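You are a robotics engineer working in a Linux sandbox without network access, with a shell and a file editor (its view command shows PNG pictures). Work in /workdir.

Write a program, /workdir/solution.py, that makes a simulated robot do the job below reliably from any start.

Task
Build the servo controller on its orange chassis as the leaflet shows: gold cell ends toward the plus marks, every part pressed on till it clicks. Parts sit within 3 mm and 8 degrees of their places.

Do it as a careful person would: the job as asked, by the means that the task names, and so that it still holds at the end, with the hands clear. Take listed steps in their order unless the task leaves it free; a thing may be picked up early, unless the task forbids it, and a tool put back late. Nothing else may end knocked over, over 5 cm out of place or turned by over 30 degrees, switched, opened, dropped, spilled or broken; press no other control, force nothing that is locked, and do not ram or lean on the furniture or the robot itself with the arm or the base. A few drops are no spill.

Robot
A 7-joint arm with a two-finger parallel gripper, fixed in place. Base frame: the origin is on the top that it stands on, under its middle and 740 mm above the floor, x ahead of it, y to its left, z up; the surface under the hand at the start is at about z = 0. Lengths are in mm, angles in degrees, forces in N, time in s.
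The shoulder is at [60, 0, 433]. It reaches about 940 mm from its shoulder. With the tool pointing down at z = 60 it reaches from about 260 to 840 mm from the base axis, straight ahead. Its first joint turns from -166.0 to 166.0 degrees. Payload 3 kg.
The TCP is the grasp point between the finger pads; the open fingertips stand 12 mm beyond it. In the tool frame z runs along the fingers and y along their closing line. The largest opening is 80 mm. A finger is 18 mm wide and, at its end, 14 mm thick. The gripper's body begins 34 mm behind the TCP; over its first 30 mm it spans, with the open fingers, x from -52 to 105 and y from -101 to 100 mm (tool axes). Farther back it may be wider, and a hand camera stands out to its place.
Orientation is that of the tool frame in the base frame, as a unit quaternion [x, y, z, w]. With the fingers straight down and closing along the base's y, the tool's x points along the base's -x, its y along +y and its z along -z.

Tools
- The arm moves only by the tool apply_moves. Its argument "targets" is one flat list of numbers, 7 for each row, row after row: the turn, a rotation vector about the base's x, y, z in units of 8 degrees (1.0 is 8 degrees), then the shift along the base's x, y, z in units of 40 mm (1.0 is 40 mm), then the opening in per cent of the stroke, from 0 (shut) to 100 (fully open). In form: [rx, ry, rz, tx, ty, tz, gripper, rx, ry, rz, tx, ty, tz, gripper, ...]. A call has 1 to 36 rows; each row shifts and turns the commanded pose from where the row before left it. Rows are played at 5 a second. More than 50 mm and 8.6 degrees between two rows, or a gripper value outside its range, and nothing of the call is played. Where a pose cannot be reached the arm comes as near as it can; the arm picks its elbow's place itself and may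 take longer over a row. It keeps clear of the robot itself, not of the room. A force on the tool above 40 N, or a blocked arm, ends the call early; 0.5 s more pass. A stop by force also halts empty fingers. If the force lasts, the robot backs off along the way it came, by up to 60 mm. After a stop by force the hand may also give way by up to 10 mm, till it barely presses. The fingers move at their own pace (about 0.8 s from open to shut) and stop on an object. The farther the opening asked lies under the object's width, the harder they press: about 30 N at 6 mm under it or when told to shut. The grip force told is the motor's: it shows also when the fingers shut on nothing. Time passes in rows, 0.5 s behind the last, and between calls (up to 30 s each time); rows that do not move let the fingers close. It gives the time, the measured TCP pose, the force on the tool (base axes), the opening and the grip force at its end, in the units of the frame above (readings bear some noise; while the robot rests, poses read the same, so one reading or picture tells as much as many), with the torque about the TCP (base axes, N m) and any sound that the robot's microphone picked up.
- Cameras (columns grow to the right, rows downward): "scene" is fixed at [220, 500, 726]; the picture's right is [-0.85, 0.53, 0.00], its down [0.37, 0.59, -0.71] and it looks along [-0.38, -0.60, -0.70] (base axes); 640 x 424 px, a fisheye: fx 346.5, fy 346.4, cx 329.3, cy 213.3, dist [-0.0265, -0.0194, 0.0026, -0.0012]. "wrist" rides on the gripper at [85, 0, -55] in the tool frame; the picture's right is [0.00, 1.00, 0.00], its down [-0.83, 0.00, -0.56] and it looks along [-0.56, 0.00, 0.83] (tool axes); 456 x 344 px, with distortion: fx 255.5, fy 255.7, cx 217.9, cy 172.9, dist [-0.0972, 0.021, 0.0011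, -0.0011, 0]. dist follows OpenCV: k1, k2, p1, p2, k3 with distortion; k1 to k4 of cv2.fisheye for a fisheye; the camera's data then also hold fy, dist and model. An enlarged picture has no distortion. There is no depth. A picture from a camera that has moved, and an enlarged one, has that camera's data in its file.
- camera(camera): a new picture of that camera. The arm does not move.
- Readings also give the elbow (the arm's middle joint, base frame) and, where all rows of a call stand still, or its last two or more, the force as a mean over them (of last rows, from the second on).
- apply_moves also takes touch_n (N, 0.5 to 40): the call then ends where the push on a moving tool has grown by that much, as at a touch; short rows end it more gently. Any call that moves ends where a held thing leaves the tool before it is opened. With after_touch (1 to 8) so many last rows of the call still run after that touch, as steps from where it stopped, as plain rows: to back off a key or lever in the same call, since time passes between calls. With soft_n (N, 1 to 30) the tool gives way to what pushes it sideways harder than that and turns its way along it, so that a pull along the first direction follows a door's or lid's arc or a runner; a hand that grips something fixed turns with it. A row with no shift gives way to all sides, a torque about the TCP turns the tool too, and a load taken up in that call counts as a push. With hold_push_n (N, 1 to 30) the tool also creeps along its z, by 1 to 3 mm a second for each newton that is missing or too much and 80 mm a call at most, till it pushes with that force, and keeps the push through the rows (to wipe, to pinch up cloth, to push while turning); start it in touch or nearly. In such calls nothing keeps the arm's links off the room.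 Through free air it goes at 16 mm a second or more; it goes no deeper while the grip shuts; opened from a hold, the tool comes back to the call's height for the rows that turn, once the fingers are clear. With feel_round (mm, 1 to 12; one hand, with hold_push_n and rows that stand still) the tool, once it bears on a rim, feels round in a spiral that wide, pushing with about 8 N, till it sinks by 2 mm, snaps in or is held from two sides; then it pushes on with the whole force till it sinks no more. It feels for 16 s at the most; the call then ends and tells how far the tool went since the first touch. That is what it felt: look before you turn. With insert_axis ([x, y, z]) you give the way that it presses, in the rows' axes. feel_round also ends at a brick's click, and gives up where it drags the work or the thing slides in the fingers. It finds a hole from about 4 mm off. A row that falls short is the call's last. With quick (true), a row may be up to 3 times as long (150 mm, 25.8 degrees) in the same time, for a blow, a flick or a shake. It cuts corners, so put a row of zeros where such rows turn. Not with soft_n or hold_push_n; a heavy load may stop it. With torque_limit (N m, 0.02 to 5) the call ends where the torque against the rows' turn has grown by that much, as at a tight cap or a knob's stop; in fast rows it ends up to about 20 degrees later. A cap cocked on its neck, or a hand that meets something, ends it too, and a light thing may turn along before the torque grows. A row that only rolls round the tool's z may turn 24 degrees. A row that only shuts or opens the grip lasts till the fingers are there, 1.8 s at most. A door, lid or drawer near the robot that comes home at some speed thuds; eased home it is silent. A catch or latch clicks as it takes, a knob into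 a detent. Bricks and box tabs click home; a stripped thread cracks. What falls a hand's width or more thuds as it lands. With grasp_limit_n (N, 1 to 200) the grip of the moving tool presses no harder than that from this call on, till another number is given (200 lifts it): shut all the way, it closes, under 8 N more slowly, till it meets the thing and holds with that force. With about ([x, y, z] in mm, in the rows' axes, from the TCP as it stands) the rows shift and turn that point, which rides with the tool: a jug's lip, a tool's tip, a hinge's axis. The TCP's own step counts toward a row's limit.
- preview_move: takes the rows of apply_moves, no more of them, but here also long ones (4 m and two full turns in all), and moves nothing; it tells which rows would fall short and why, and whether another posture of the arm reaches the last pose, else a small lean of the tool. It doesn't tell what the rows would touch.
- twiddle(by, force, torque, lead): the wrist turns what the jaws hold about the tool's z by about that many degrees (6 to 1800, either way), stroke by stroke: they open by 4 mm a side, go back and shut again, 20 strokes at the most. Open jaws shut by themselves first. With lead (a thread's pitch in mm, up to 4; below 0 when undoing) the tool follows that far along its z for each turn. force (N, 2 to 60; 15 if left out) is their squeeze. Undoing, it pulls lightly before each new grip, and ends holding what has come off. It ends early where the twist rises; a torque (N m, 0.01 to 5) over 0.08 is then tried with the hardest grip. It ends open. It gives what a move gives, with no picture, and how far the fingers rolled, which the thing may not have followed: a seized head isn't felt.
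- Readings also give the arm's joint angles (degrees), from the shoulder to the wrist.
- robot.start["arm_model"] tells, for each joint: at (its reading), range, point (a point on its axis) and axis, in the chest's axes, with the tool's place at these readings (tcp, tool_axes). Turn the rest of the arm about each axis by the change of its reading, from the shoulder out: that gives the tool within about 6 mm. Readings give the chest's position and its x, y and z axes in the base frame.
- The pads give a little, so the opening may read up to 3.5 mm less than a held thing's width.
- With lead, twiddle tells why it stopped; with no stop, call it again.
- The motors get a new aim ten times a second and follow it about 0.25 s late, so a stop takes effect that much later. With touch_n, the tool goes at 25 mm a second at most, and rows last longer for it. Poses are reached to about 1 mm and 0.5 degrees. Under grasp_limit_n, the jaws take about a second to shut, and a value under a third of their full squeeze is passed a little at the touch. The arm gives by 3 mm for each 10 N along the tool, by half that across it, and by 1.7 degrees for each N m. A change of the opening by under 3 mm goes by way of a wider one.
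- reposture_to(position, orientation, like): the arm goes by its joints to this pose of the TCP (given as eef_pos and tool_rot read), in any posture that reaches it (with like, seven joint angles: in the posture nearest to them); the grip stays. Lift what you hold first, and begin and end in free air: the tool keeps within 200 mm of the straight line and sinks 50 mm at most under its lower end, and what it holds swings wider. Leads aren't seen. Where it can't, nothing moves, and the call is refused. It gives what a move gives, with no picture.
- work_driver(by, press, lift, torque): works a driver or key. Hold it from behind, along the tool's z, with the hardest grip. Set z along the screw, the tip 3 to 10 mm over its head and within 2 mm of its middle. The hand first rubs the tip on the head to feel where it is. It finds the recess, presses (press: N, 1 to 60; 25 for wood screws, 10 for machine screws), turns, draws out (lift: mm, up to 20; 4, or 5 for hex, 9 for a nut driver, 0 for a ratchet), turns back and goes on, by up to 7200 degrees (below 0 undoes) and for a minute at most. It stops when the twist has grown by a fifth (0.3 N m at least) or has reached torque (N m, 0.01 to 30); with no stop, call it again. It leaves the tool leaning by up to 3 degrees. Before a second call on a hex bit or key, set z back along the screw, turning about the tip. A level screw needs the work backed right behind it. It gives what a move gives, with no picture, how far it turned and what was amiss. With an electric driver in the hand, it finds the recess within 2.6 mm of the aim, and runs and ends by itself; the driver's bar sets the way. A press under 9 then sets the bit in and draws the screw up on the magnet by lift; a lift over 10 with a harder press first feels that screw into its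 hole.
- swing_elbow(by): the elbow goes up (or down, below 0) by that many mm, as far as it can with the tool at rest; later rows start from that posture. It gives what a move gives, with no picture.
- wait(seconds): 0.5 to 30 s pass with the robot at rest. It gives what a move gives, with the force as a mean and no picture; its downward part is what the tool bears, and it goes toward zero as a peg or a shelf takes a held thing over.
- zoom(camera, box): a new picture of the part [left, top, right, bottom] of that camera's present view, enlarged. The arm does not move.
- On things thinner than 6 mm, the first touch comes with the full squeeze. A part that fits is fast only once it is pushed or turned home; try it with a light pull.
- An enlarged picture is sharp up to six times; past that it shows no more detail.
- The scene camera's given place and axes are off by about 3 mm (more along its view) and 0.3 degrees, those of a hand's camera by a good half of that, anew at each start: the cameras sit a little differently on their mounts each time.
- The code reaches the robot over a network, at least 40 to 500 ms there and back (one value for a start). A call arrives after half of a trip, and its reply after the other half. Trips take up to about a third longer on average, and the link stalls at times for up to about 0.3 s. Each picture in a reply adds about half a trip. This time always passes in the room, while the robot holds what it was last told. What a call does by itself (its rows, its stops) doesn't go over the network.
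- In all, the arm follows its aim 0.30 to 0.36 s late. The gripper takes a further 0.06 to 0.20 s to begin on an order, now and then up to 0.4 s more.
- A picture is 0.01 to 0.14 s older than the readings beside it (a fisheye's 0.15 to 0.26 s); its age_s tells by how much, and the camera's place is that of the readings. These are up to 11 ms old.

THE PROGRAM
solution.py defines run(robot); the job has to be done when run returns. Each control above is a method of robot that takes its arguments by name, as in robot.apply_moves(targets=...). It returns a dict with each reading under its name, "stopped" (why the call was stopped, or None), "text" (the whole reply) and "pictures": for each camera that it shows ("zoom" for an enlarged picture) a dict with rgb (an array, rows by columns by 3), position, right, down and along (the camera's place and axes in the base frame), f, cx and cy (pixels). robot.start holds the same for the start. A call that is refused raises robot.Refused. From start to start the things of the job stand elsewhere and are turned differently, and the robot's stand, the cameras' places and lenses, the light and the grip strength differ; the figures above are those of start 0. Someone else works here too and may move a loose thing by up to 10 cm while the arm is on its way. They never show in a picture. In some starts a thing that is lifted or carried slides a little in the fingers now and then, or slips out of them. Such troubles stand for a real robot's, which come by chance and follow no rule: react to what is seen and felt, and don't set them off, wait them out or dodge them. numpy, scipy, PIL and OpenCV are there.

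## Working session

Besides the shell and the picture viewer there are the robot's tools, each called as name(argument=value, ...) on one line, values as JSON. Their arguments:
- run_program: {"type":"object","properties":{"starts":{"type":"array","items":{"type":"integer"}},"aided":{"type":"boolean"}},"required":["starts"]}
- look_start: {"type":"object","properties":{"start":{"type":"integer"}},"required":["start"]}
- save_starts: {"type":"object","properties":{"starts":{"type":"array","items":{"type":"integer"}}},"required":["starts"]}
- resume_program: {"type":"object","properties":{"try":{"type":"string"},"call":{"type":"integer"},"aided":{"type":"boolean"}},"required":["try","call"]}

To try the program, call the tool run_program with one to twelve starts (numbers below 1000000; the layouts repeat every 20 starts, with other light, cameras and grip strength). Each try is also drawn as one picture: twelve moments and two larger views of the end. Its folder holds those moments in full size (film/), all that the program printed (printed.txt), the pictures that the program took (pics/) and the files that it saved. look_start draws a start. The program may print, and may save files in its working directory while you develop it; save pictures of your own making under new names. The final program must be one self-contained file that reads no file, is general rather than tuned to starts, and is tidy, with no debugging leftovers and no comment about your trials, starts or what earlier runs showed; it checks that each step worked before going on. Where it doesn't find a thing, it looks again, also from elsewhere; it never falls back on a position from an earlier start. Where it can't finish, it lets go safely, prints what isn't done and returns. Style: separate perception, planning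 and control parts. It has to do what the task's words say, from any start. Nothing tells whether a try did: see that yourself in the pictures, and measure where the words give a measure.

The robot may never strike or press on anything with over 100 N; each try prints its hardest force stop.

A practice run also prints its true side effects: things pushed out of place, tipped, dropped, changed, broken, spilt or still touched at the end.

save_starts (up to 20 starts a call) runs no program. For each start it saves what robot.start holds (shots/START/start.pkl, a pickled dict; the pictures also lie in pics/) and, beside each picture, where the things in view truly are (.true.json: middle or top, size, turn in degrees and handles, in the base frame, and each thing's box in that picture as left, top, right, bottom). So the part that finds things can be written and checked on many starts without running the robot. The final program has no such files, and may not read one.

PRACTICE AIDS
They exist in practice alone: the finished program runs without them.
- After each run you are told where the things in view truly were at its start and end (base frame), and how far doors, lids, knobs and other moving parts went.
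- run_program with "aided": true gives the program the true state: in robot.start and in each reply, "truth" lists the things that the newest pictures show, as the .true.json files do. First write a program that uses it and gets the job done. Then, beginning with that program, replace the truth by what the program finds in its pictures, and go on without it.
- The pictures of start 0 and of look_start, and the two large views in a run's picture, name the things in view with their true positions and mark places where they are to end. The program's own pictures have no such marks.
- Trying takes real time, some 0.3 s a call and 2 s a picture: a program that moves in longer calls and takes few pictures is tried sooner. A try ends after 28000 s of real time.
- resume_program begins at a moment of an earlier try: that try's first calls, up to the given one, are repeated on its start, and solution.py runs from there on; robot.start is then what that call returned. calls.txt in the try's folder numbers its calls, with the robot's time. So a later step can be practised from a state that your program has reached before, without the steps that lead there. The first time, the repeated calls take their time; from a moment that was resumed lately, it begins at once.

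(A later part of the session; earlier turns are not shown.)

```bash
cd /workdir/src; cat c_world.py d_arm.py
```

```text
GRID_STEP = 6.0
GRID = np.stack(np.meshgrid(np.arange(-700, 1200, GRID_STEP), np.arange(-1000, 1000, GRID_STEP), 0.0), -1)[:, :, 0]
OWN_BODY = Boxes.spanning((-202, 147, -133, 217, 69, 100), (-112, 112, -112, 112, 0, 70), (-30, 140, -100, 100, 100, 500))


class Bench:
    """What is known of the work place: the chassis, the parts, the leaflet, the walls and whatever else stands there."""

    def __init__(self, hand_at, scene_camera):
        self.parts, self.chassis, self.views = kit(), None, []
        self.sure_room = disc((60, 0), 330) + disc(hand_at, 160)
        self.scene_camera = Boxes([pose(scene_camera)], [(60, 60, 60)])
        self.leaflet = self.cell_rest = self.walls = self.strangers = self.vacated = Boxes()
        self.wood = np.zeros(GRID.shape[:2], bool)

    def assembly(self, but=None, fine=False):
        """The chassis and the parts fitted to it."""
        if self.chassis is None:
            return Boxes()
        fitted = [(p.shape.boxes if fine else p.shape.bounds).at(p.place) for p in self.parts if p.fitted and p is not but]
        return sum(fitted, (CHASSIS.boxes if fine else CHASSIS.bounds).at(self.chassis))

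    def loose(self, but=None, fine=False):
        return sum(((p.shape.boxes if fine else p.shape.bounds).at(p.place)
                    for p in self.parts if not p.fitted and p.place is not None and p is not but), Boxes())

    def fixtures(self):
        return self.walls + self.scene_camera + self.leaflet + self.cell_rest + self.strangers

    def room(self, but=None, fine=False):
        """All that the arm must keep off, but for one part."""
        return self.fixtures() + self.assembly(but, fine) + self.loose(but, fine)

    def screens(self, part, spot):
        """The well-known things that may hide a part at this spot."""
        return (self.assembly(part, True) + self.loose(part, True) + self.cell_rest + PEDESTAL).around(spot, part.shape.size.max() + 70)

    def mute_known(self, view, shape):
        """Mute the pixels of a view whose colours are the shape's, but which the known things would have anyway."""
        things = [(CHASSIS, self.chassis)] + [(p.shape, p.place) for p in self.parts if p.place is not None]
        layers = [(solid.box().at(T), solid.colour) for known, T in things for solid in known.solids]
        layers += [(box, GREY) for box in self.cell_rest + OWN_BODY]
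        layers.sort(key=lambda layer: -layer[0].lowest(pose(pitch=180))[0])
        floor = view.on_level(np.stack(np.meshgrid(range(0, view.width, 2), range(0, view.height, 2)), -1) + 0.5, 0)
        expected = np.full(floor.shape[:2], WOOD, np.uint16)
        for box, colour in layers + [(box, 0xFFFF) for box in self.leaflet + self.walls]:
            expected[box.hide(floor, view.camera[:3, 3]).reshape(expected.shape)] = (colour | RED * (colour == ORANGE)) & 0xFFFF
        expected = cv2.resize(expected, (view.width, view.height), interpolation=cv2.INTER_NEAREST)
        shown = np.where(view.classes & LIME, LIME, view.classes)
        view.muted |= ((shown & expected) > 0) & ((shown & shape.palette) > 0)

    def lead(self, part, newness, spot, eye):
        """How likely a new patch, seen from the eye before a spot on the bench, is this part, and where it then lies."""
        way = np.linspace(eye, spot, 200)
        near = self.screens(part, spot).distance(way, 10) < 4
        spot = way[near.argmax()] if near.any() else spot
        doubt = norm(spot - SHOULDER) > 950 or (self.walls + self.leaflet).hide(spot, eye)[0]
        if part.last_seen is not None:
            doubt += 0.4 * self.strangers.hide(spot, eye)[0] + min(norm(spot[:2] - part.last_seen[:2, 3]) / 1000, 0.25)
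        return newness - doubt, spot

    def in_seat(self, part):
        """Whether a part lies in its seat, or nearly."""
        seat = self.chassis @ part.seat
        error = inv(seat) @ nearest_alike(part.shape, part.place, seat)
        return norm(error[:2, 3]) < 2.5 and abs(error[2, 3]) < 4 + part.drop / 2 and norm(turn_between(pose(), error)) < 15

    def settled(self, shape, T):
        """T, moved onto the bench or the cell rest if the shape's lowest point is that near it."""
        on_rest = self.cell_rest.distance(carry(T, shape.middle) * (1, 1, 0) + (0, 0, REST_TOP / 2)) == 0
        floor = self.chassis[2, 3] + on_rest * REST_TOP
        return shifted(shape.lowered(T), z=floor) if abs(floor - carry(T, shape.corners)[:, 2].min()) < 4.5 else T

    def note(self, part, T):
        """The part lies at T now; None if it isn't known where."""
        if part.place is not None:
            self.vacated += part.shape.bounds.at(part.place)
            part.last_seen = part.place
        part.place = T

    def map_out(self):
        """Wall in the wood that was seen, and put boxes round the things on it that are not known."""
        known = OWN_BODY + self.leaflet + self.cell_rest + self.assembly() + self.loose() + self.vacated
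        wood, strange = np.zeros((2, *GRID.shape[:2]), bool)
        for view in self.views:
            pixels = view.project(GRID)
            shown, wooden = view.shows(pixels), (view.lookup(view.classes, pixels) & WOOD) > 0
            wood |= shown & wooden
            strange[shown & ~wooden] |= ~known.hide(GRID[shown & ~wooden], view.camera[:3, 3], 7)
        _, patches = cv2.connectedComponents(cv2.morphologyEx(wood.astype(np.uint8), cv2.MORPH_OPEN, np.ones((3, 3))))
        in_reach = np.bincount(patches[norm(GRID - (60, 0, 0), axis=-1) < 560])
        self.wood = np.isin(patches, [label for label in np.nonzero(in_reach > 150)[0] if label > 0])
        rim = cv2.convexHull(np.array([*GRID[self.wood][:, :2], *self.sure_room], np.float32))
        rim = cv2.approxPolyDP(rim, 12, True)[:, 0].astype(float)
        self.walls = Boxes()
        for a, b in zip(rim, np.roll(rim, -1, 0)):
            along = pose((*a, 0), np.degrees(np.arctan2(*(b - a)[::-1])))
            self.walls += Boxes.spanning((-100, norm(b - a) + 100, -400, 0, -100, 1500)).at(along)
        strange &= ~wood & (self.walls.distance(GRID, 30) > 15) & (norm(GRID - (60, 0, 0), axis=-1) < 900)
        self.strangers = self.boxes_round(cv2.morphologyEx(strange.astype(np.uint8), cv2.MORPH_OPEN, np.ones((2, 2))))

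    def boxes_round(self, cells):
        """Boxes over these cells of the grid, as high as no wood was seen through them."""
        _, labels = cv2.connectedComponents(cells)
        points, boxes = GRID[cells > 0], Boxes()
        heights = np.full(len(points), 280.0)
        for z, view in itertools.product(range(15, 280, 15), self.views):
            pixels = view.project(points + (0, 0, z))
            through = view.shows(pixels) & ((view.lookup(view.classes, pixels) & WOOD) > 0)
            heights[through] = np.minimum(heights[through], z)
        _, groups = np.unique(np.c_[labels[cells > 0], points[:, :2] // 100], axis=0, return_inverse=True)
        for group in np.unique(groups):
            (x, y), (length, width), yaw = cv2.minAreaRect(points[groups == group, :2].astype(np.float32))
            height = np.percentile(heights[groups == group], 90)
            boxes += Boxes([pose((x, y, height / 2), yaw)], [(length / 2 + 4, width / 2 + 4, height / 2)])
        return boxes

    def find_leaflet(self):
        """Look behind the chassis for the leaflet's front edge: wood before it and at both ends, and none behind."""
        along = np.linspace(-0.48, 0.48, 15) * LEAFLET_WIDTH
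        wooden = [(x, -9) for x in along] + [(s * (LEAFLET_WIDTH / 2 + 12), y) for s in (1, -1) for y in (-9, 3, 9)]
        paper = [(x, y) for x in along for y in (9, 40)]
        probes, wanted = np.array(wooden + paper), np.arange(len(wooden + paper)) < len(wooden)
        spots = np.array(list(itertools.product(range(-200, 200, 5), range(110, 400, 3))))
        yaws, scores = np.arange(-25, 25.1, 1.5), []
        for yaw in yaws:
            points = (spots[:, None] + probes @ pose(yaw=yaw)[:2, :2].T) @ self.chassis[:2, :2].T + self.chassis[:2, 3]
            cells = np.clip(np.rint((points - GRID[0, 0, :2]) / GRID_STEP).astype(int), 0, np.array(self.wood.shape[::-1]) - 1)
            right = self.wood[cells[..., 1], cells[..., 0]] == wanted
            scores.append((right[:, wanted].mean(1) + right[:, ~wanted].mean(1)) / 2)
        turn, spot = np.nonzero(np.array(scores) > max(np.max(scores) - 0.012, 0.8))
        if len(turn):
            self.leaflet = LEAFLET.at(self.chassis @ pose((*np.median(spots[spot], axis=0), 0), np.median(yaws[turn])))


# ======================================================================================
# Planning: the arm's kinematics and its clearance
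# ======================================================================================

SHOULDER = np.array([60.0, 0.0, 433.0])
LIMITS = np.array([[-164, 164], [-99, 99], [-120, 120], [6, 174], [-164, 164], [-33, 179], [-209, 119]], float)
JOINT_SIGN = np.array([1, 1, 1, -1, 1, -1, 1])
JOINT_ZERO = np.array([0, 0, 0, 0, 0, 180, 45])
JOINT_WEIGHT = np.array([1.0, 1.0, 0.7, 1.0, 0.8, 0.8, 0.45])
UPPER_ARM, FOREARM, ELBOW_OFFSET, WRIST_OFFSET = 316.0, 384.0, 82.5, 88.0
LINKS = [(0, 0, 0), (0, 0, -90), (0, UPPER_ARM, 90), (ELBOW_OFFSET, 0, 90), (-ELBOW_OFFSET, FOREARM, -90),
         (0, 0, 90), (WRIST_OFFSET, 0, 90)]
FLANGE_TO_TOOL = pose((0, 0, 207), 135)
TOOL_TO_CAMERA = pose((85, 0, -55), 0, -34.22) @ pose(yaw=90)

# Balls that cover the links, as (link, x, y, z, radius); the first ones make up the trunk.
TRUNK_BALLS = [(0, 0, 0, -290, 74), (0, 0, 0, -230, 62), (0, 0, 0, -170, 57), (0, 0, -20, -110, 58),
               (0, 0, -50, -55, 60), (0, 0, -72, 0, 60), (0, 0, 0, 0, 58), (1, 0, 0, 72, 60),
               (1, 0, -55, 50, 60), (1, 0, -110, 20, 58)]
ELBOW_BALLS = [(1, 0, -170, 0, 57), (2, 0, 0, -100, 57), (2, 40, 25, -45, 57), (2, 82, 55, 0, 57),
               (3, 0, 0, 55, 57), (3, -40, 45, 25, 57), (3, -82, 100, 0, 57), (4, 0, 0, -230, 57),
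               (4, 0, 35, -185, 45), (4, 0, 75, -140, 35)]
WRIST_BALLS = [(4, 0, 85, -95, 32), (4, 0, 88, -50, 38), (4, 0, 85, 0, 52), (5, 0, 0, 10, 54), (5, 45, 5, 5, 46),
               (5, 88, 35, 0, 49), (5, 88, -10, 0, 46), (6, 0, 0, 75, 47), (6, 45, 45, 82, 34)]
BALLS = np.array(TRUNK_BALLS + ELBOW_BALLS + WRIST_BALLS, float)
TRUNK, OUTER, WRIST = slice(len(TRUNK_BALLS)), slice(len(TRUNK_BALLS), None), slice(-len(WRIST_BALLS), None)
PEDESTAL = (Boxes.spanning((-202, 147, -123, 211, 69, 100), (-202, 141, -129, 217, 69, 100), (-112, 112, -75, 75, 0, 70),
                           (-75, 75, -112, 112, 0, 70), (-100, 70, -100, 100, 100, 200), (-200, -115, 125, 210, 100, 1400))
            + Boxes(pose((60, 0, 150), (-60, -30, 0, 30, 60)), [(93, 25, 50)] * 5))
BENCH = Boxes.spanning((-2000, 2000, -2000, 2000, -100, 0))
HAND_BODY = (Boxes.spanning((-23, 23, -93, 93, -37, -34), (-23, 23, -97, 97, -41, -37), (-23, 23, -101, 101, -62, -41),
                            (-31, 31, -101, 101, -112, -62), (-53, -28, -18, 18, -82, -45), (28, 85, -8, 8, -98, -57))
             + Boxes.spanning((-19, 19, -12.5, 12.5, -24, 0)).at(TOOL_TO_CAMERA))
FINGERTIP = 12.0
PADS = Boxes.spanning((-7, 7, -40, 40, -5, FINGERTIP - 2))


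def finger(inner, outer):
    """The room that the finger on the side of +y takes while its pad goes from the outer place to the inner."""
    return Boxes.spanning((-9, 9, inner, outer + 14, -9, FINGERTIP), (-11, 11, inner + 8, outer + 26, -34, -9))


def fingers(opening, shut_to=None):
    """The room that the fingers take, at one opening or on their way between two."""
    one = finger((opening if shut_to is None else shut_to) / 2, opening / 2)
    return one + one.at(pose(yaw=180))


def link_frames(q):
    """The frames of the seven links and of the tool, (n, 8, 4, 4), for joint readings (n, 7)."""
    angles = np.radians(np.atleast_2d(q) * JOINT_SIGN + JOINT_ZERO)
    T, frames = pose(SHOULDER), []
    for (a, d, tilt), c, s in zip(LINKS, np.cos(angles).T, np.sin(angles).T):
        turn = np.tile(np.eye(4), (len(angles), 1, 1))
        turn[:, 0, 0], turn[:, 0, 1], turn[:, 1, 0], turn[:, 1, 1], turn[:, 2, 3] = c, -s, s, c, d
        T = T @ pose((a, 0, 0), roll=tilt) @ turn
        frames.append(T)
    return np.stack(frames + [T @ FLANGE_TO_TOOL], 1)


def postures_for(T, step=3.0):
    """The joint readings within the limits that put the tool at T, sampled along the last joint."""
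    flange = T @ inv(FLANGE_TO_TOOL)
    t7 = np.radians(np.arange(*LIMITS[6], step) + JOINT_ZERO[6])
    x6, y6 = np.outer(np.cos(t7), flange[:3, 0]) - np.outer(np.sin(t7), flange[:3, 1]), -flange[:3, 2]
    y5 = np.cross(y6, x6)
    v = flange[:3, 3] - WRIST_OFFSET * x6 - SHOULDER
    k_cos, k_sin = FOREARM * UPPER_ARM - ELBOW_OFFSET ** 2, ELBOW_OFFSET * (FOREARM + UPPER_ARM)
    stretch = (dot(v, v) - UPPER_ARM ** 2 - FOREARM ** 2 - 2 * ELBOW_OFFSET ** 2) / (2 * np.hypot(k_cos, k_sin))
    found = []
    with np.errstate(invalid='ignore'):
        t4 = -np.arccos(stretch) - np.arctan2(k_sin, k_cos)
        c4, s4 = np.cos(t4)[:, None], np.sin(t4)[:, None]
        across = UPPER_ARM * s4 + ELBOW_OFFSET * (c4 - 1)
        along = UPPER_ARM * c4 - ELBOW_OFFSET * s4 + FOREARM
        for wrist, side in itertools.product((1, -1), repeat=2):
            t6 = np.arctan2(dot(v, x6), v @ y6) + wrist * np.arccos(along[:, 0] / np.hypot(dot(v, x6), v @ y6))
            c6, s6 = np.cos(t6)[:, None], np.sin(t6)[:, None]
            z5, x5 = s6 * x6 + c6 * y6, c6 * x6 - s6 * y6
            x4 = (v - along * z5) / across
            t5 = np.arctan2(-dot(x4, y5), dot(x4, x5))
            x3, z3 = c4 * x4 - s4 * z5, s4 * x4 + c4 * z5
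            t1, t2 = np.arctan2(side * z3[:, 1], side * z3[:, 0]), side * np.arccos(z3[:, 2])
            x2 = np.c_[np.cos(t1) * np.cos(t2), np.sin(t1) * np.cos(t2), -np.sin(t2)]
            t3 = np.arctan2(x3[:, 1] * np.cos(t1) - x3[:, 0] * np.sin(t1), dot(x3, x2))
            found.append((np.degrees(np.c_[t1, t2, t3, t4, t5, t6, t7]) - JOINT_ZERO) * JOINT_SIGN)
        q = (np.concatenate(found) - LIMITS.mean(1) + 180) % 360 - 180 + LIMITS.mean(1)
        return q[limit_margin(q) > 0]


def limit_margin(q):
    return np.minimum(q - LIMITS[:, 0], LIMITS[:, 1] - q).min(-1)


def joint_distance(a, b):
    return norm((a - b) * JOINT_WEIGHT, axis=-1)


def comfort(q, hand, room):
    """How well each posture keeps the links clear: under 0 it is ruled out, 1 is ample."""
    frames = link_frames(q)
    on_link = frames[:, BALLS[:, 0].astype(int)]
    centres, radii = np.einsum('nbij,bj->nbi', on_link[..., :3, :3], BALLS[:, 1:4]) + on_link[..., :3, 3], BALLS[:, 4]
    wrist_to_trunk = norm(centres[:, WRIST, None] - centres[:, None, TRUNK], axis=-1) - radii[WRIST, None] - radii[TRUNK]
    trunk_in_tool = np.einsum('nbi,nij->nbj', centres[:, TRUNK] - frames[:, None, 7, :3, 3], frames[:, 7, :3, :3])
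    to_itself = np.minimum(wrist_to_trunk.min((1, 2)), (hand.distance(trunk_in_tool) - radii[TRUNK]).min(1) - 14)
    to_room = ((room + PEDESTAL + BENCH).distance(centres[:, OUTER]) - radii[OUTER]).min(1)
    elbow_height = frames[:, 3, 2, 3] - SHOULDER[2]
    return np.min([(limit_margin(q) - 1.5) / 12, (to_itself - 14) / 25, (to_room - 15) / 40,
                   (elbow_height + 60) / 150, np.ones(len(frames))], axis=0)


def stroke_postures(poses, hand, room):
    """Postures at the first pose from which the arm runs smoothly through the others, and their comfort."""
    first = q = postures_for(poses[0])
    if not len(q):
        return q, np.zeros(0)
    ease = comfort(q, hand, room)
    for T in poses[1:]:
        onward = postures_for(T)
        if not len(onward) or ease.max() <= 0:
            return first[:0], ease[:0]
        steps = norm(q[:, None] - onward, axis=-1)
        q = onward[steps.argmin(1)]
        ease = np.where(steps.min(1) < 30, np.minimum(ease, comfort(onward, Boxes(), room)[steps.argmin(1)]), -1)
    return first[ease > 0], ease[ease > 0]


def way_is_clear(a, b, hand, room, margin):
    """Whether the straight way in joint space is clear; near its ends the hand may be as close as it is there."""
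    q = np.linspace(a, b, int(abs(a - b).max() / 2.5) + 3)
    tools = link_frames(q)[:, 7]
    for things, wanted in ((room + BENCH, margin), (PEDESTAL, 16)):
        gaps = hand.gap(tools, things)
        if (gaps < min(wanted, gaps[0] - 2, gaps[-1] - 2)).any():
            return False
    ease = comfort(q, hand, room)
    return bool((ease >= min(0, ease[0] - 0.05, ease[-1] - 0.05)).all())


def plan_way(start, goal, hand, room, loft, margin=22.0):
    """Postures that lead from start to goal on clear straight ways in joint space, or None."""
    if way_is_clear(start, goal, hand, room, margin):
        return [goal]
    nodes = np.vstack([start, goal, waypoints(start, goal, hand, room, loft, margin)])
    heights = link_frames(nodes)[:, 7, 2, 3]
    cost = joint_distance(nodes[:, None], nodes) + 25 + 0.1 * (heights[:, None] + heights)
    cost[0, 1] = 0
    checked = set()
    for _ in range(250):
        length, before = dijkstra(cost, indices=0, return_predecessors=True)
        if not np.isfinite(length[1]):
            break
        path = [1]
        while path[0] != 0:
            path.insert(0, int(before[path[0]]))
        for i, j in zip(path, path[1:]):
            if (i, j) not in checked and not way_is_clear(nodes[i], nodes[j], hand, room, margin):
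                cost[i, j] = cost[j, i] = 0
                break
            checked.add((i, j))
        else:
            return list(nodes[path[1:]])
    return None


def waypoints(start, goal, hand, room, loft, margin):
    """Clear postures, tool down, between two postures and about the loft above them."""
    tools = link_frames(np.array([start, goal]))[:, 7]
    spots = tools[:, :3, 3] - [*SHOULDER[:2], 0]
    polar = np.c_[norm(spots[:, :2], axis=1), np.arctan2(spots[:, 1], spots[:, 0]), spots[:, 2]]
    nodes = []
    for share in np.tile([0, 0.25, 0.5, 0.75, 1], 18):
        radius, bearing, height = (1 - share) * polar[0] + share * polar[1]
        radius += CHANCE.uniform(0, 1) * (CHANCE.uniform(250, 420) - radius)
        between = (1 - share) * start + share * goal
        yaw = heading(link_frames(between)[0, 7]) + 180 + CHANCE.normal(0, 25)
        T = downward((SHOULDER[0] + radius * np.cos(bearing), radius * np.sin(bearing),
                      max(height, 110) + CHANCE.exponential(loft)), yaw)
        q = postures_for(T, 9)
        if len(q) and hand.gap(T, room + BENCH + PEDESTAL)[0] > margin + 5:
            q = q[comfort(q, hand, room) > 0.15]
            nodes += [q[joint_distance(q, near).argmin()] for near in (between, start, goal) if len(q)]
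    return np.unique(np.reshape(nodes, (-1, 7)), axis=0)
```

```bash
cd /workdir/src; cat e_plan.py f_control.py
```

```text
# ======================================================================================
# Planning: where to look from, how to take a part, and where to put it
# ======================================================================================

HOVER = 75.0
RELEASE = 5.0
TOPPLE = 26.0
RISES = (0, 1.5, 4, 6.5, 9.4)
LEANS = (0, 5, -5, 10, -10, 20, -20, 30, -30)


@dataclass
class Stroke:
    """Tool poses on a straight run down to the last one, the opening to come with, and the posture to begin in."""
    poses: np.ndarray
    opening: float
    cost: float
    target: np.ndarray = None
    posture: np.ndarray = None


def cheapest(strokes, room, near, load=Boxes(), wanted=5):
    """The strokes that the arm can make, the best first; near is the posture that it comes from."""
    found = []
    for stroke in sorted(strokes, key=lambda stroke: stroke.cost):
        q, ease = stroke_postures(stroke.poses, HAND_BODY + fingers(stroke.opening) + load, room)
        if len(q):
            costs = stroke.cost + 0.12 * joint_distance(q, near) + 50 * (1 - ease)
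            found.append(Stroke(stroke.poses, stroke.opening, costs.min(), stroke.target, q[costs.argmin()]))
        if len(found) == wanted:
            break
    return sorted(found, key=lambda stroke: stroke.cost)


def tightness(body_room, finger_room):
    return 1.5 * np.maximum(12 - body_room, 0) + 4 * np.maximum(3 - finger_room, 0)


def body_room(poses, room):
    """How much further than it must the hand's body is from everything, at each pose."""
    return np.minimum(HAND_BODY.gap(poses, PEDESTAL, 20) - 5, HAND_BODY.gap(poses, room + BENCH, 20) - 3)


def clear_stroke(poses, opening, width, room, cost, target=None, snug=1.2):
    """A list with the stroke if the hand has room for it, dearer where that is tight; else an empty list."""
    poses, claws = np.array(poses), fingers(opening, width)
    spare = min(body_room(poses, room).min(), claws.gap(poses, PEDESTAL, 20).min() - 6)
    if spare < 0 or (finger_room := claws.gap(poses, room, 10).min() - snug) < 0:
        return []
    too_close = (HAND_BODY + claws).gap(poses[0], PEDESTAL, 20)[0] < 12
    return [] if too_close else [Stroke(poses, opening, cost + tightness(spare, finger_room), target)]


def run_in(T, plumb=1.0):
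    """The poses by which the tool comes down to T: along its own axis, and at the last plumb, in this share."""
    above = pose(np.multiply.outer(12 * plumb, UP)) @ T @ pose(np.multiply.outer(12 * (plumb - 1), UP))
    return np.array([above @ pose(-back * UP) for back in (HOVER - 12, 40, 20, 0)] + [T])


def aimed_at(target, distance, yaw, pitch):
    """The tool pose that has the target in the middle of the camera's picture."""
    T = downward((0, 0, 0), yaw, pitch)
    camera = T @ TOOL_TO_CAMERA
    return shifted(T, *(target - distance * camera[:3, 2] - camera[:3, 3]))


def plan_look(options, target, room, near):
    """The best ones of the (cost, tool pose) options from which the target can be seen."""
    hand, now = HAND_BODY + fingers(80), link_frames(near)[0, 7]
    gaps = hand.gap(np.array([T for _, T in options]), room + PEDESTAL + BENCH, 40)
    return cheapest([Stroke(T[None], 80, cost + 0.05 * norm(turn_between(now, T))) for (cost, T), gap in zip(options, gaps)
                     if gap > 25 and not OWN_BODY.hide(target, (T @ TOOL_TO_CAMERA)[:3, 3], -8)[0]], room, near)


def alike_turns(shape):
    """The turns about its upright axis that leave a shape as it was."""
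    return [pose(yaw=yaw) for yaw in np.arange(0, 360, shape.period or 22.5)]


def nearest_alike(shape, T, wanted):
    """Of the poses in which the shape looks as it does at T, the one that is turned least from the wanted one."""
    return min((T @ turn for turn in alike_turns(shape)), key=lambda alike: norm(turn_between(alike, wanted)))


def grasp_at(tip, yaw, pitch):
    """The tool pose whose fingertips reach down to the tip, when it leans by the pitch about its closing line."""
    return downward(tip + np.multiply.outer(9 * abs(np.sin(np.radians(pitch))), UP), yaw, pitch) @ pose(-FINGERTIP * UP)


def squeezed(shape, place, tools):
    """The poses of a shape once the pads have shut on it with the tool at these poses, and how far that turns it."""
    line, middle = tools[..., :3, 1], carry(place, shape.handle_middle)
    local = line @ place[:3, :3]
    if shape.axis is None:
        face = local * (abs(local) == abs(local).max(-1, keepdims=True))
    else:
        end = np.multiply.outer(local @ shape.axis, shape.axis)
        face = np.where(norm(end, axis=-1, keepdims=True) > 0.7, end, local - end)
    about = np.cross(unit(face) @ place[:3, :3].T, line)
    turn = np.degrees(np.arcsin(np.minimum(norm(about, axis=-1, keepdims=True), 1)))
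    centred = middle + line * dot(tools[..., :3, 3] - middle, line)[..., None]
    return twist(np.concatenate([centred, turn * unit(about)], -1)) @ pose(-middle) @ place, turn[..., 0]


def grasps(part):
    """(cost, tool pose in the part's frame) for the part's own grip, leant and raised as far as it still holds; the best first."""
    flips, options = (0, 180) if part.shape.period == 360 else (0,), []
    for aside, rise, flip, pitch in itertools.product(part.asides, RISES, flips, LEANS):
        G = grasp_at(np.add(part.tip, (aside, 0, rise)), part.across + flip, pitch)
        bite = part.shape.handle[:, 2].max() - carry(G, FINGERTIP * UP)[2]
        if bite > 3.4 and (gap := HAND_BODY.gap(G, part.shape.boxes)[0]) > 6:
            options.append((abs(pitch) + abs(aside) + 4 * rise + max(20 - gap, 0) + 5 * max(6 - bite, 0), G))
    return sorted(options, key=lambda option: option[0])


def openings(width):
    return [(0, min(width + 15, 80)), (8, width + 8)]


def plan_seating(part, grasp, drop, bench, near):
    """Strokes that take a part, held by this grasp, straight down to the drop above its seat."""
    room, strokes = bench.room(part, fine=True), []
    for turn in alike_turns(part.shape):
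        seat = bench.chassis @ part.seat @ turn
        poses = [shifted(seat @ grasp, z=z) for z in (HOVER, 50, 25, drop)]
        strokes += clear_stroke(poses, part.width + RELEASE, part.width, room, 0, seat, snug=0.2)
    return cheapest(strokes, bench.room(part), near, part.shape.bounds.at(inv(grasp)), 3)


def plan_press(part, bench, near):
    """Strokes that bring the shut fingertips straight down on the first top of a part in its seat that they can get to."""
    room, now = bench.room(part, fine=True) + part.shape.boxes.at(shifted(part.place, z=-1.5)), link_frames(near)[0, 7]
    for top in part.tops:
        strokes = []
        for yaw, pitch in itertools.product(range(0, 360, 45), (0, 10, -10, 20, -20)):
            T = part.place @ grasp_at(carry(pose(top, yaw), (-9 * np.sign(pitch), 0, 0)), yaw, pitch)
            cost = 2 * abs(pitch) + 0.1 * norm(turn_between(now, T))
            strokes += clear_stroke([shifted(T, z=z) for z in (HOVER - 15, 30, 0)], 0, 0, room, cost, snug=0.2)
        if strokes := cheapest(strokes, bench.room(), near, wanted=3):
            return strokes
    return []


class Hole:
    """Where the way into a seat may lie, as chances on a grid round the place where it was thought to be."""
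    OFFSETS = np.stack(np.meshgrid(*[np.arange(-4, 4.1, 0.2)] * 2), -1)

    def __init__(self):
        squares = dot(self.OFFSETS, self.OFFSETS)
        self.chances = np.exp(-squares / (2 * 0.5 ** 2)) + 0.06 * np.exp(-squares / (2 * 1.3 ** 2))

    def missed(self, offset, push):
        """The part stood on the rim at this offset. A sideways push comes from the edge of the way in, and points to it."""
        self.chances *= 1 - 0.85 * np.exp(-(norm(self.OFFSETS - offset, axis=-1) / 0.7) ** 4)
        self.chances *= 1.2 + np.tanh(dot(self.OFFSETS - offset, unit(push)) * max(norm(push) - 0.8, 0))

    def likeliest(self):
        return self.OFFSETS.reshape(-1, 2)[cv2.GaussianBlur(self.chances, (0, 0), 2).argmax()]


def seating_grasps(part, bench, near):
    """(cost, tool pose in the part's frame) for the best grasps by which the part can be taken to its seat."""
    found = []
    for cost, G in grasps(part):
        found += [(cost + seating.cost, G) for seating in plan_seating(part, G, part.drop - 0.8, bench, near)[:1]]
        if len(found) == 8:
            break
    return sorted(found, key=lambda option: option[0])


def off_bench(tools):
    return (HAND_BODY.lowest(tools) > 3.5) & (fingers(30).lowest(tools) > 1.8)


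def righted(shape, rest, grasp):
    """The rest turned about the closing line toward upright, if the hand can go far enough over the bench; else as it is."""
    turns = np.arange(-90, 91, 3)
    rests = shape.lowered(rest @ grasp @ pose(pitch=turns) @ inv(grasp))
    useful = off_bench(rests @ grasp) & ((tilt(rests) < TOPPLE) | (abs(turns) >= 75))
    return min([rest, *rests[useful]], key=lambda T: round(tilt(T) / 2))


def turning_grasps(shape, place):
    """(cost, tool pose in the part's frame) for grasps by which a part that has fallen over can be turned toward upright."""
    rest, options = shape.lowered(place), []
    middle = carry(rest, shape.handle_middle)
    for quarter in range(0, 360, 90 if shape.period or tilt(rest) < 150 else 30):
        along = rest @ pose(yaw=quarter + 90)
        for pitch in (-33, -28, 40, 46, 51) if abs(along[2, 0]) < 0.2 else ():
            yaw, found = heading(along) - 90, []
            for back, height in itertools.product(range(-14, 15, 2), (2.2, 4, 7, 11)):
                tool = grasp_at(carry(pose((*middle[:2], height), yaw), (back, 0, 0)), yaw, pitch)
                G = inv(rest) @ tool
                if off_bench(tool)[0] and (bite := -PADS.gap(G, shape.core, 10)[0]) > 0:
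                    gain = tilt(rest) - tilt(righted(shape, rest, G))
                    found += [(2 * (min(tilt(rest), 90) - gain) + 6 * max(7 - bite, 0) + 0.3 * abs(back), G)] * int(gain > 20)
            options += sorted(found, key=lambda option: option[0])[:2]
    return sorted(options, key=lambda option: option[0])


def next_grasps(part, place, bench, near):
    """The grasps that get a part on from this place: to its seat if it is upright, else toward upright."""
    return seating_grasps(part, bench, near) if tilt(place) < TOPPLE else turning_grasps(part.shape, place)


def plan_pick(part, place, grips, bench, near):
    """Strokes that take the part from this place by one of the grips; the camera had better see it."""
    room, found, upright = bench.room(part, fine=True), [], tilt(place) < TOPPLE
    for cost, G in grips:
        if found and found[0].cost < cost + 10:
            break
        width, strokes = part.width if upright else np.ptp(part.shape.handle @ G[:3, 1]), []
        for tool in (place @ turn @ G for turn in (alike_turns(part.shape) if upright else [pose()])):
            hidden = room.hide(carry(place, part.shape.middle), (tool @ TOOL_TO_CAMERA)[:3, 3])[0]
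            for extra, opening in openings(width):
                strokes += clear_stroke(run_in(tool), opening, width, room, cost + extra + 30 * hidden)
        found = sorted(found + cheapest(strokes, room, near), key=lambda stroke: stroke.cost)
    return found


def rate_grasps(shape, place, room, knobs):
    """Runs, openings, widths and costs for rows of (yaw, pitch, shift back, shift aside, height, play, plumb)."""
    yaw, pitch, back, aside, height, play, plumb = knobs.T
    handle, middle = carry(place, shape.handle), carry(place, shape.handle_middle)
    tips = pose((*middle[:2], handle[:, 2].min()), yaw) @ pose(np.c_[back, aside, height])
    runs = run_in(grasp_at(tips[:, :3, 3], yaw, pitch), plumb)
    tools, line, (held, turn) = runs[-1], runs[-1, :, :3, 1], squeezed(shape, place, runs[-1])
    opening = 2 * abs(line @ handle.T - dot(line, tools[:, :3, 3])[:, None]).max(1) + play
    width = np.ptp(np.einsum('ni,nij->nj', line, held[:, :3, :3]) @ shape.handle.T, axis=1)
    pads = [T @ pose(yaw=side) @ pose(np.outer(span / 2, (0, 1, 0))) for side in (0, 180)
            for T, span in ((runs[-2], opening), (tools, opening), (tools, (opening + width) / 2), (tools, width))]
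    finger_room = finger(0, 0).gap(pads, room + shape.beside_handle.at(place), 6).reshape(8, -1).min(0) - 1.3
    spare = body_room(runs[-3:], room + shape.boxes.at(place)).reshape(3, -1).min(0) - 0.1
    free = (shape.core.gap(runs[-3:] @ inv(tools) @ held, room, 5).reshape(3, -1).min(0)
            - min(shape.core.gap(place, room, 5)[0] - 2.5 * (tilt(place) > 3), 1.5))
    bite = -PADS.gap(inv(held) @ tools, shape.core, 10)
    faults = np.maximum(-np.array([finger_room, spare, free, bite, 80 - opening]), 0).sum(0)
    cost = (0.5 * abs(pitch) + turn * shape.size.max() / 16 + 0.5 * abs(back) + 2.5 * abs(aside) + 0.1 * width + 0.5 * height
            + 6 * np.maximum(5 - bite, 0) + 15 - play + 5 * (1 - plumb) + tightness(spare, finger_room))
    return runs.swapaxes(0, 1), opening, width, cost + 1000 * (faults > 0) + 100 * faults


def rough_picks(part, room, near):
    """Strokes that take the part as it lies by any grasp.

    In each sector of yaw and pitch a random walk seeks the best grasp; if none is good, the best third walk on in threes.
    """
    shape, reach, nearby = part.shape, part.shape.core.halves.max() + 8, room.around(part.place[:3, 3], 260)
    start = heading(part.place @ pose(pitch=90 * (abs(part.place[2, 0]) > 0.7)))
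    knobs = np.array([(start + yaw, pitch, 0, 0, 4, 12, 1) for yaw in range(0, 360, 15) for pitch in (-29, -14, 0, 14, 27, 38, 48)])
    low, high = (knobs * (1, 1, 0, 0, 0, 0, 0) + ends for ends in ((-10, -9, -reach, -9, 2, 6, 0), (10, 9, reach, 9, 25, 15, 1)))
    costs, picks = rate_grasps(shape, part.place, nearby, knobs)[3], []
    for widest, good_enough in ((0.4, 70), (0.2, 100), (0.1, 130), (0.06, 0)):
        for spread in np.geomspace(widest, widest / 6, 35):
            steps = CHANCE.normal(size=knobs.shape) * (CHANCE.random(knobs.shape) < 0.5)
            trial = np.clip(knobs + spread * (high - low) * steps, low, high)
            trial_costs = rate_grasps(shape, part.place, nearby, trial)[3]
            knobs, costs = np.where((trial_costs < costs)[:, None], trial, knobs), np.minimum(trial_costs, costs)
        strokes = [stroke for poses, opening, width, cost in zip(*rate_grasps(shape, part.place, nearby, knobs))
                   if cost < 1000 for stroke in clear_stroke(poses, opening, width, room, cost)]
        picks = sorted(picks + cheapest(strokes, room, near), key=lambda stroke: stroke.cost)
        if picks and picks[0].cost < good_enough:
            break
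        best = np.repeat(costs.argsort()[:len(costs) // 3], 3)
        knobs, low, high, costs = knobs[best], low[best], high[best], costs[best]
    return picks


def in_the_way(part, bench, near):
    """The loose part that most keeps the hand from this one, and the room that the hand needs."""
    others = [other for other in bench.parts if other is not part and not other.fitted and other.place is not None]
    for pick in rough_picks(part, bench.fixtures() + bench.assembly(fine=True), near)[:1] if others else []:
        swept = sum(((HAND_BODY + fingers(pick.opening)).at(T) for T in pick.poses), Boxes())
        return min(others, key=lambda other: other.shape.bounds.gap(other.place, swept)[0]), swept
    raise Trouble('there is no room to take it')


def free_spots(part, bench, around, keep_off):
    """Spots on the bare bench with room for the part and the fingers round it, the best first."""
    spots = GRID[::4, ::4][bench.wood[::4, ::4]]
    radius = norm(spots - (60, 0, 0), axis=1)
    room = bench.room(part) + OWN_BODY + keep_off
    spare = np.minimum(room.distance(spots + (0, 0, 5), 300) - part.shape.size.max() / 2 - 22,
                       room.distance(spots + (0, 0, 130), 300) - 95)
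    edge = cv2.distanceTransform(bench.wood.astype(np.uint8), cv2.DIST_L2, 3)[::4, ::4][bench.wood[::4, ::4]] * GRID_STEP
    cost = (0.3 * norm(spots - around, axis=1) + 0.5 * abs(radius - 390) + 2 * np.maximum(40 - spare, 0)
            + np.maximum(80 - edge, 0))
    chosen = []
    for spot in spots[cost.argsort()][(spare > 0)[cost.argsort()]]:
        if len(chosen) < 5 and all(norm(spot - other) > 70 for other in chosen):
            chosen.append(spot)
    return chosen


def plan_setting_down(part, grasp, rest, spot, bench, near):
    """Strokes that set the held part down on the spot, resting as given and turned any way."""
    shape, room, strokes = part.shape, bench.room(part), []
    rest = shape.lowered(shifted(rest, *-carry(rest, shape.middle)))
    for place in pose(spot, np.arange(0, 360, 30)) @ rest:
        strokes += clear_stroke(run_in(place @ grasp), 80, 0, room, 0, shape.lowered(shape.levelled(place, TOPPLE)))
    return cheapest(strokes, room, near, shape.bounds.at(inv(grasp)), 12)


def plan_parking(part, grasp, rest, bench, near, keep_off):
    """Strokes that set the held part down on a free spot, righted if it can be, and whether it is easy to take from there."""
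    rest, fallback = righted(part.shape, rest, grasp), []
    grips = next_grasps(part, rest, bench, near)[:3]
    for spot in free_spots(part, bench, link_frames(near)[0, 7, :3, 3] * (1, 1, 0), keep_off):
        puts = plan_setting_down(part, grasp, rest, spot, bench, near)
        good = list(itertools.islice((put for put in puts if plan_pick(part, put.target, grips, bench, put.posture)), 2))
        if good:
            return good, True
        fallback = fallback or puts
    return fallback, False


def plan_fetch(part, bench, near, keep_off):
    """Strokes that take the part with any grasp by which it can be set down where it is easy to take again."""
    picks = rough_picks(part, bench.room(part, fine=True), near)
    for pick in picks[:3]:
        held = squeezed(part.shape, part.place, pick.poses[-1])[0]
        if plan_parking(part, inv(held) @ pick.poses[-1], held, bench, pick.posture, keep_off)[1]:
            return [pick]
    return picks


# ======================================================================================
# Control: the arm and its camera
# ======================================================================================

class Arm:
    """The robot's controls, with the pose that it was last told (aim) and what it reads."""

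    def __init__(self, robot):
        self.robot, self.opening, self.mount = robot, 80.0, TOOL_TO_CAMERA
        self.clicks, self.pops, self.camera_biases, self.balance = 0, 0, [], WhiteBalance()
        self.note(robot.start)
        self.aim = self.tool

    def note(self, reply):
        self.tool = pose(reply['eef_pos'])
        self.tool[:3, :3] = Rotation.from_quat(reply['tool_rot']).as_matrix()
        self.posture, self.width = np.array(reply['joint angles'], float), reply['gripper_width']
        self.force = np.array(reply.get('mean force', reply['wrist_force']), float)
        return self.listen(reply)

    def listen(self, reply):
        """Count the parts that were heard to snap on, and those that popped off."""
        self.clicks += len(re.findall('snap|click', str(reply.get('heard'))))
        self.pops += len(re.findall('pop', str(reply.get('heard'))))
        if reply.get('heard') or reply.get('stopped'): log('    call', W[0].calls, reply.get('heard'), str(reply.get('stopped'))[:100], self.force)  # DEV
        return reply

    def move(self, T=None, opening=None, step=25.0, rests=0, **options):
        """Go straight to T, by step mm a row, and rest there; tells whether nothing stopped the arm."""
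        start, T = self.aim, self.aim if T is None else T
        self.opening = self.opening if opening is None else min(opening, 80.0)
        shift, turn, grip = T[:3, 3] - start[:3, 3], turn_between(start, T), self.opening / 0.8
        count = int(np.clip(np.ceil(max(norm(shift) / step, norm(turn) / 5)), 1, 36 - rests))
        rows = [*turn / 8 / count, *shift / 40 / count, grip] * count + [0, 0, 0, 0, 0, 0, grip] * rests
        reply = self.note(self.robot.apply_moves(targets=[float(x) for x in rows], **options))
        self.aim = T
        if "on the row's line" in str(reply['stopped']):
            share = np.clip(dot(self.tool[:3, 3] - start[:3, 3], shift) / max(shift @ shift, 1e-6), 0, 1)
            self.aim = shifted(T, *(share - 1) * shift)
        elif reply['stopped'] or 'hold_push_n' in options or apart(self.tool, T) > 4 + 0.35 * norm(self.force):
            log('    short', (self.tool - T)[:3, 3], self.force)  # DEV
            self.aim = self.tool
            return False
        return not reply['stopped']

    def go(self, T=None, opening=None, **options):
        """A move that nothing should stop."""
        if not self.move(T, opening, **options):
            raise Trouble('the arm was stopped on its way')

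    def ease_down(self, level, most):
        """Step down to this level or till something clicks; tells whether the tool bore less than most newtons."""
        unloaded = self.force[2]
        while self.tool[2, 3] > level + 0.5 and not self.clicks:
            before, heard = self.force[2] - unloaded, self.clicks  # DEV
            if self.force[2] - unloaded > most or self.aim[2, 3] < level - 0.4 * most - 2:
                return False
            if not self.move(shifted(self.aim, z=-0.9), rests=2):
                return False
            if self.clicks != heard: log('   force before/after', round(before, 1), self.force, 'z', round(self.tool[2, 3] - level, 1))  # DEV
        return True

    def swing(self, goal, longest=70.0):
        """Go to a posture on the straight way in joint space, in legs short enough for the robot to keep to it."""
        change = abs(goal - self.posture) * (1, 1, 1, 1, 1, 1, 0.55)
        for q in np.linspace(self.posture, goal, int(change.max() / longest) + 2)[1:]:
            T = link_frames(q)[0, 7]
            try:
                reply = self.note(self.robot.reposture_to(
                    position=T[:3, 3].tolist(), orientation=Rotation.from_matrix(T[:3, :3]).as_quat().tolist(), like=q.tolist()))
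            except self.robot.Refused:
                log('REFUSED', round(longest), self.posture, q, str(sys.exc_info()[1])[:150], self.width)  # DEV
                if longest > 10:
                    self.swing(q, longest / 3)
                elif not self.move(T):
                    raise Trouble('the arm found no way')
                continue
            self.aim = self.tool if reply['stopped'] else T
            if reply['stopped']:
                raise Trouble(f'the arm was stopped: {reply["stopped"]}')
            if abs(q - self.posture).max() > 10: log('DEV', q, self.posture)  # DEV

    def travel(self, strokes, room, load=Boxes()):
        """Go to where the first of the strokes that can be got to begins, and return that stroke."""
        for stroke, loft in zip(itertools.cycle(strokes), (50, 80, 120, 160)):
            if not len(load.frames) and self.opening > stroke.opening + 3:
                self.move(opening=stroke.opening)
            way = plan_way(self.posture, stroke.posture, HAND_BODY + fingers(self.width) + load, room, loft)
            if way is not None:
                for posture in way:
                    self.swing(posture)
                if apart(self.aim, stroke.poses[0]) < 15:
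                    return stroke
        raise Trouble('there is no clear way for the arm')

    def look(self):
        """A new picture. The camera's told pose is quieter than the tool's reading but has a steady bias, which is taken out."""
        picture = self.listen(self.robot.camera(camera='wrist'))['pictures']['wrist']
        told = pose(picture['position'])
        told[:3, :3] = Rotation.from_matrix(np.c_[picture['right'], picture['down'], picture['along']]).as_matrix()
        tool = told @ inv(TOOL_TO_CAMERA)
        self.camera_biases.append([*(told - self.tool @ TOOL_TO_CAMERA)[:3, 3], *turn_between(self.tool, tool)])
        bias = np.mean(self.camera_biases, axis=0)
        tool = pose(told[:3, 3]) @ twist(-bias) @ pose(-told[:3, 3]) @ tool
        self.balance.learn(picture['rgb'])
        self.wide = View(picture, tool, self.mount, self.width, self.balance.cast)
        keep(picture, self)  # DEV
        return self.wide

    def zoom(self, points):
        """An enlarged picture round these points, from where the last look was taken."""
        size = np.array([self.wide.width, self.wide.height], float)
        pixels = np.clip(self.wide.project(points), 0, size)
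        half = size / 2 * np.clip(((np.ptp(pixels, axis=0) + 8) / size).max(), 1 / 6, 1)
        middle = np.clip((pixels.min(0) + pixels.max(0)) / 2, half, size - half)
        reply = self.listen(self.robot.zoom(camera='wrist', box=[*map(float, middle - half), *map(float, middle + half)]))
        keep(reply['pictures']['zoom'], self)  # DEV
        return View(reply['pictures']['zoom'], self.wide.tool, self.mount, self.width, self.balance.cast)
```

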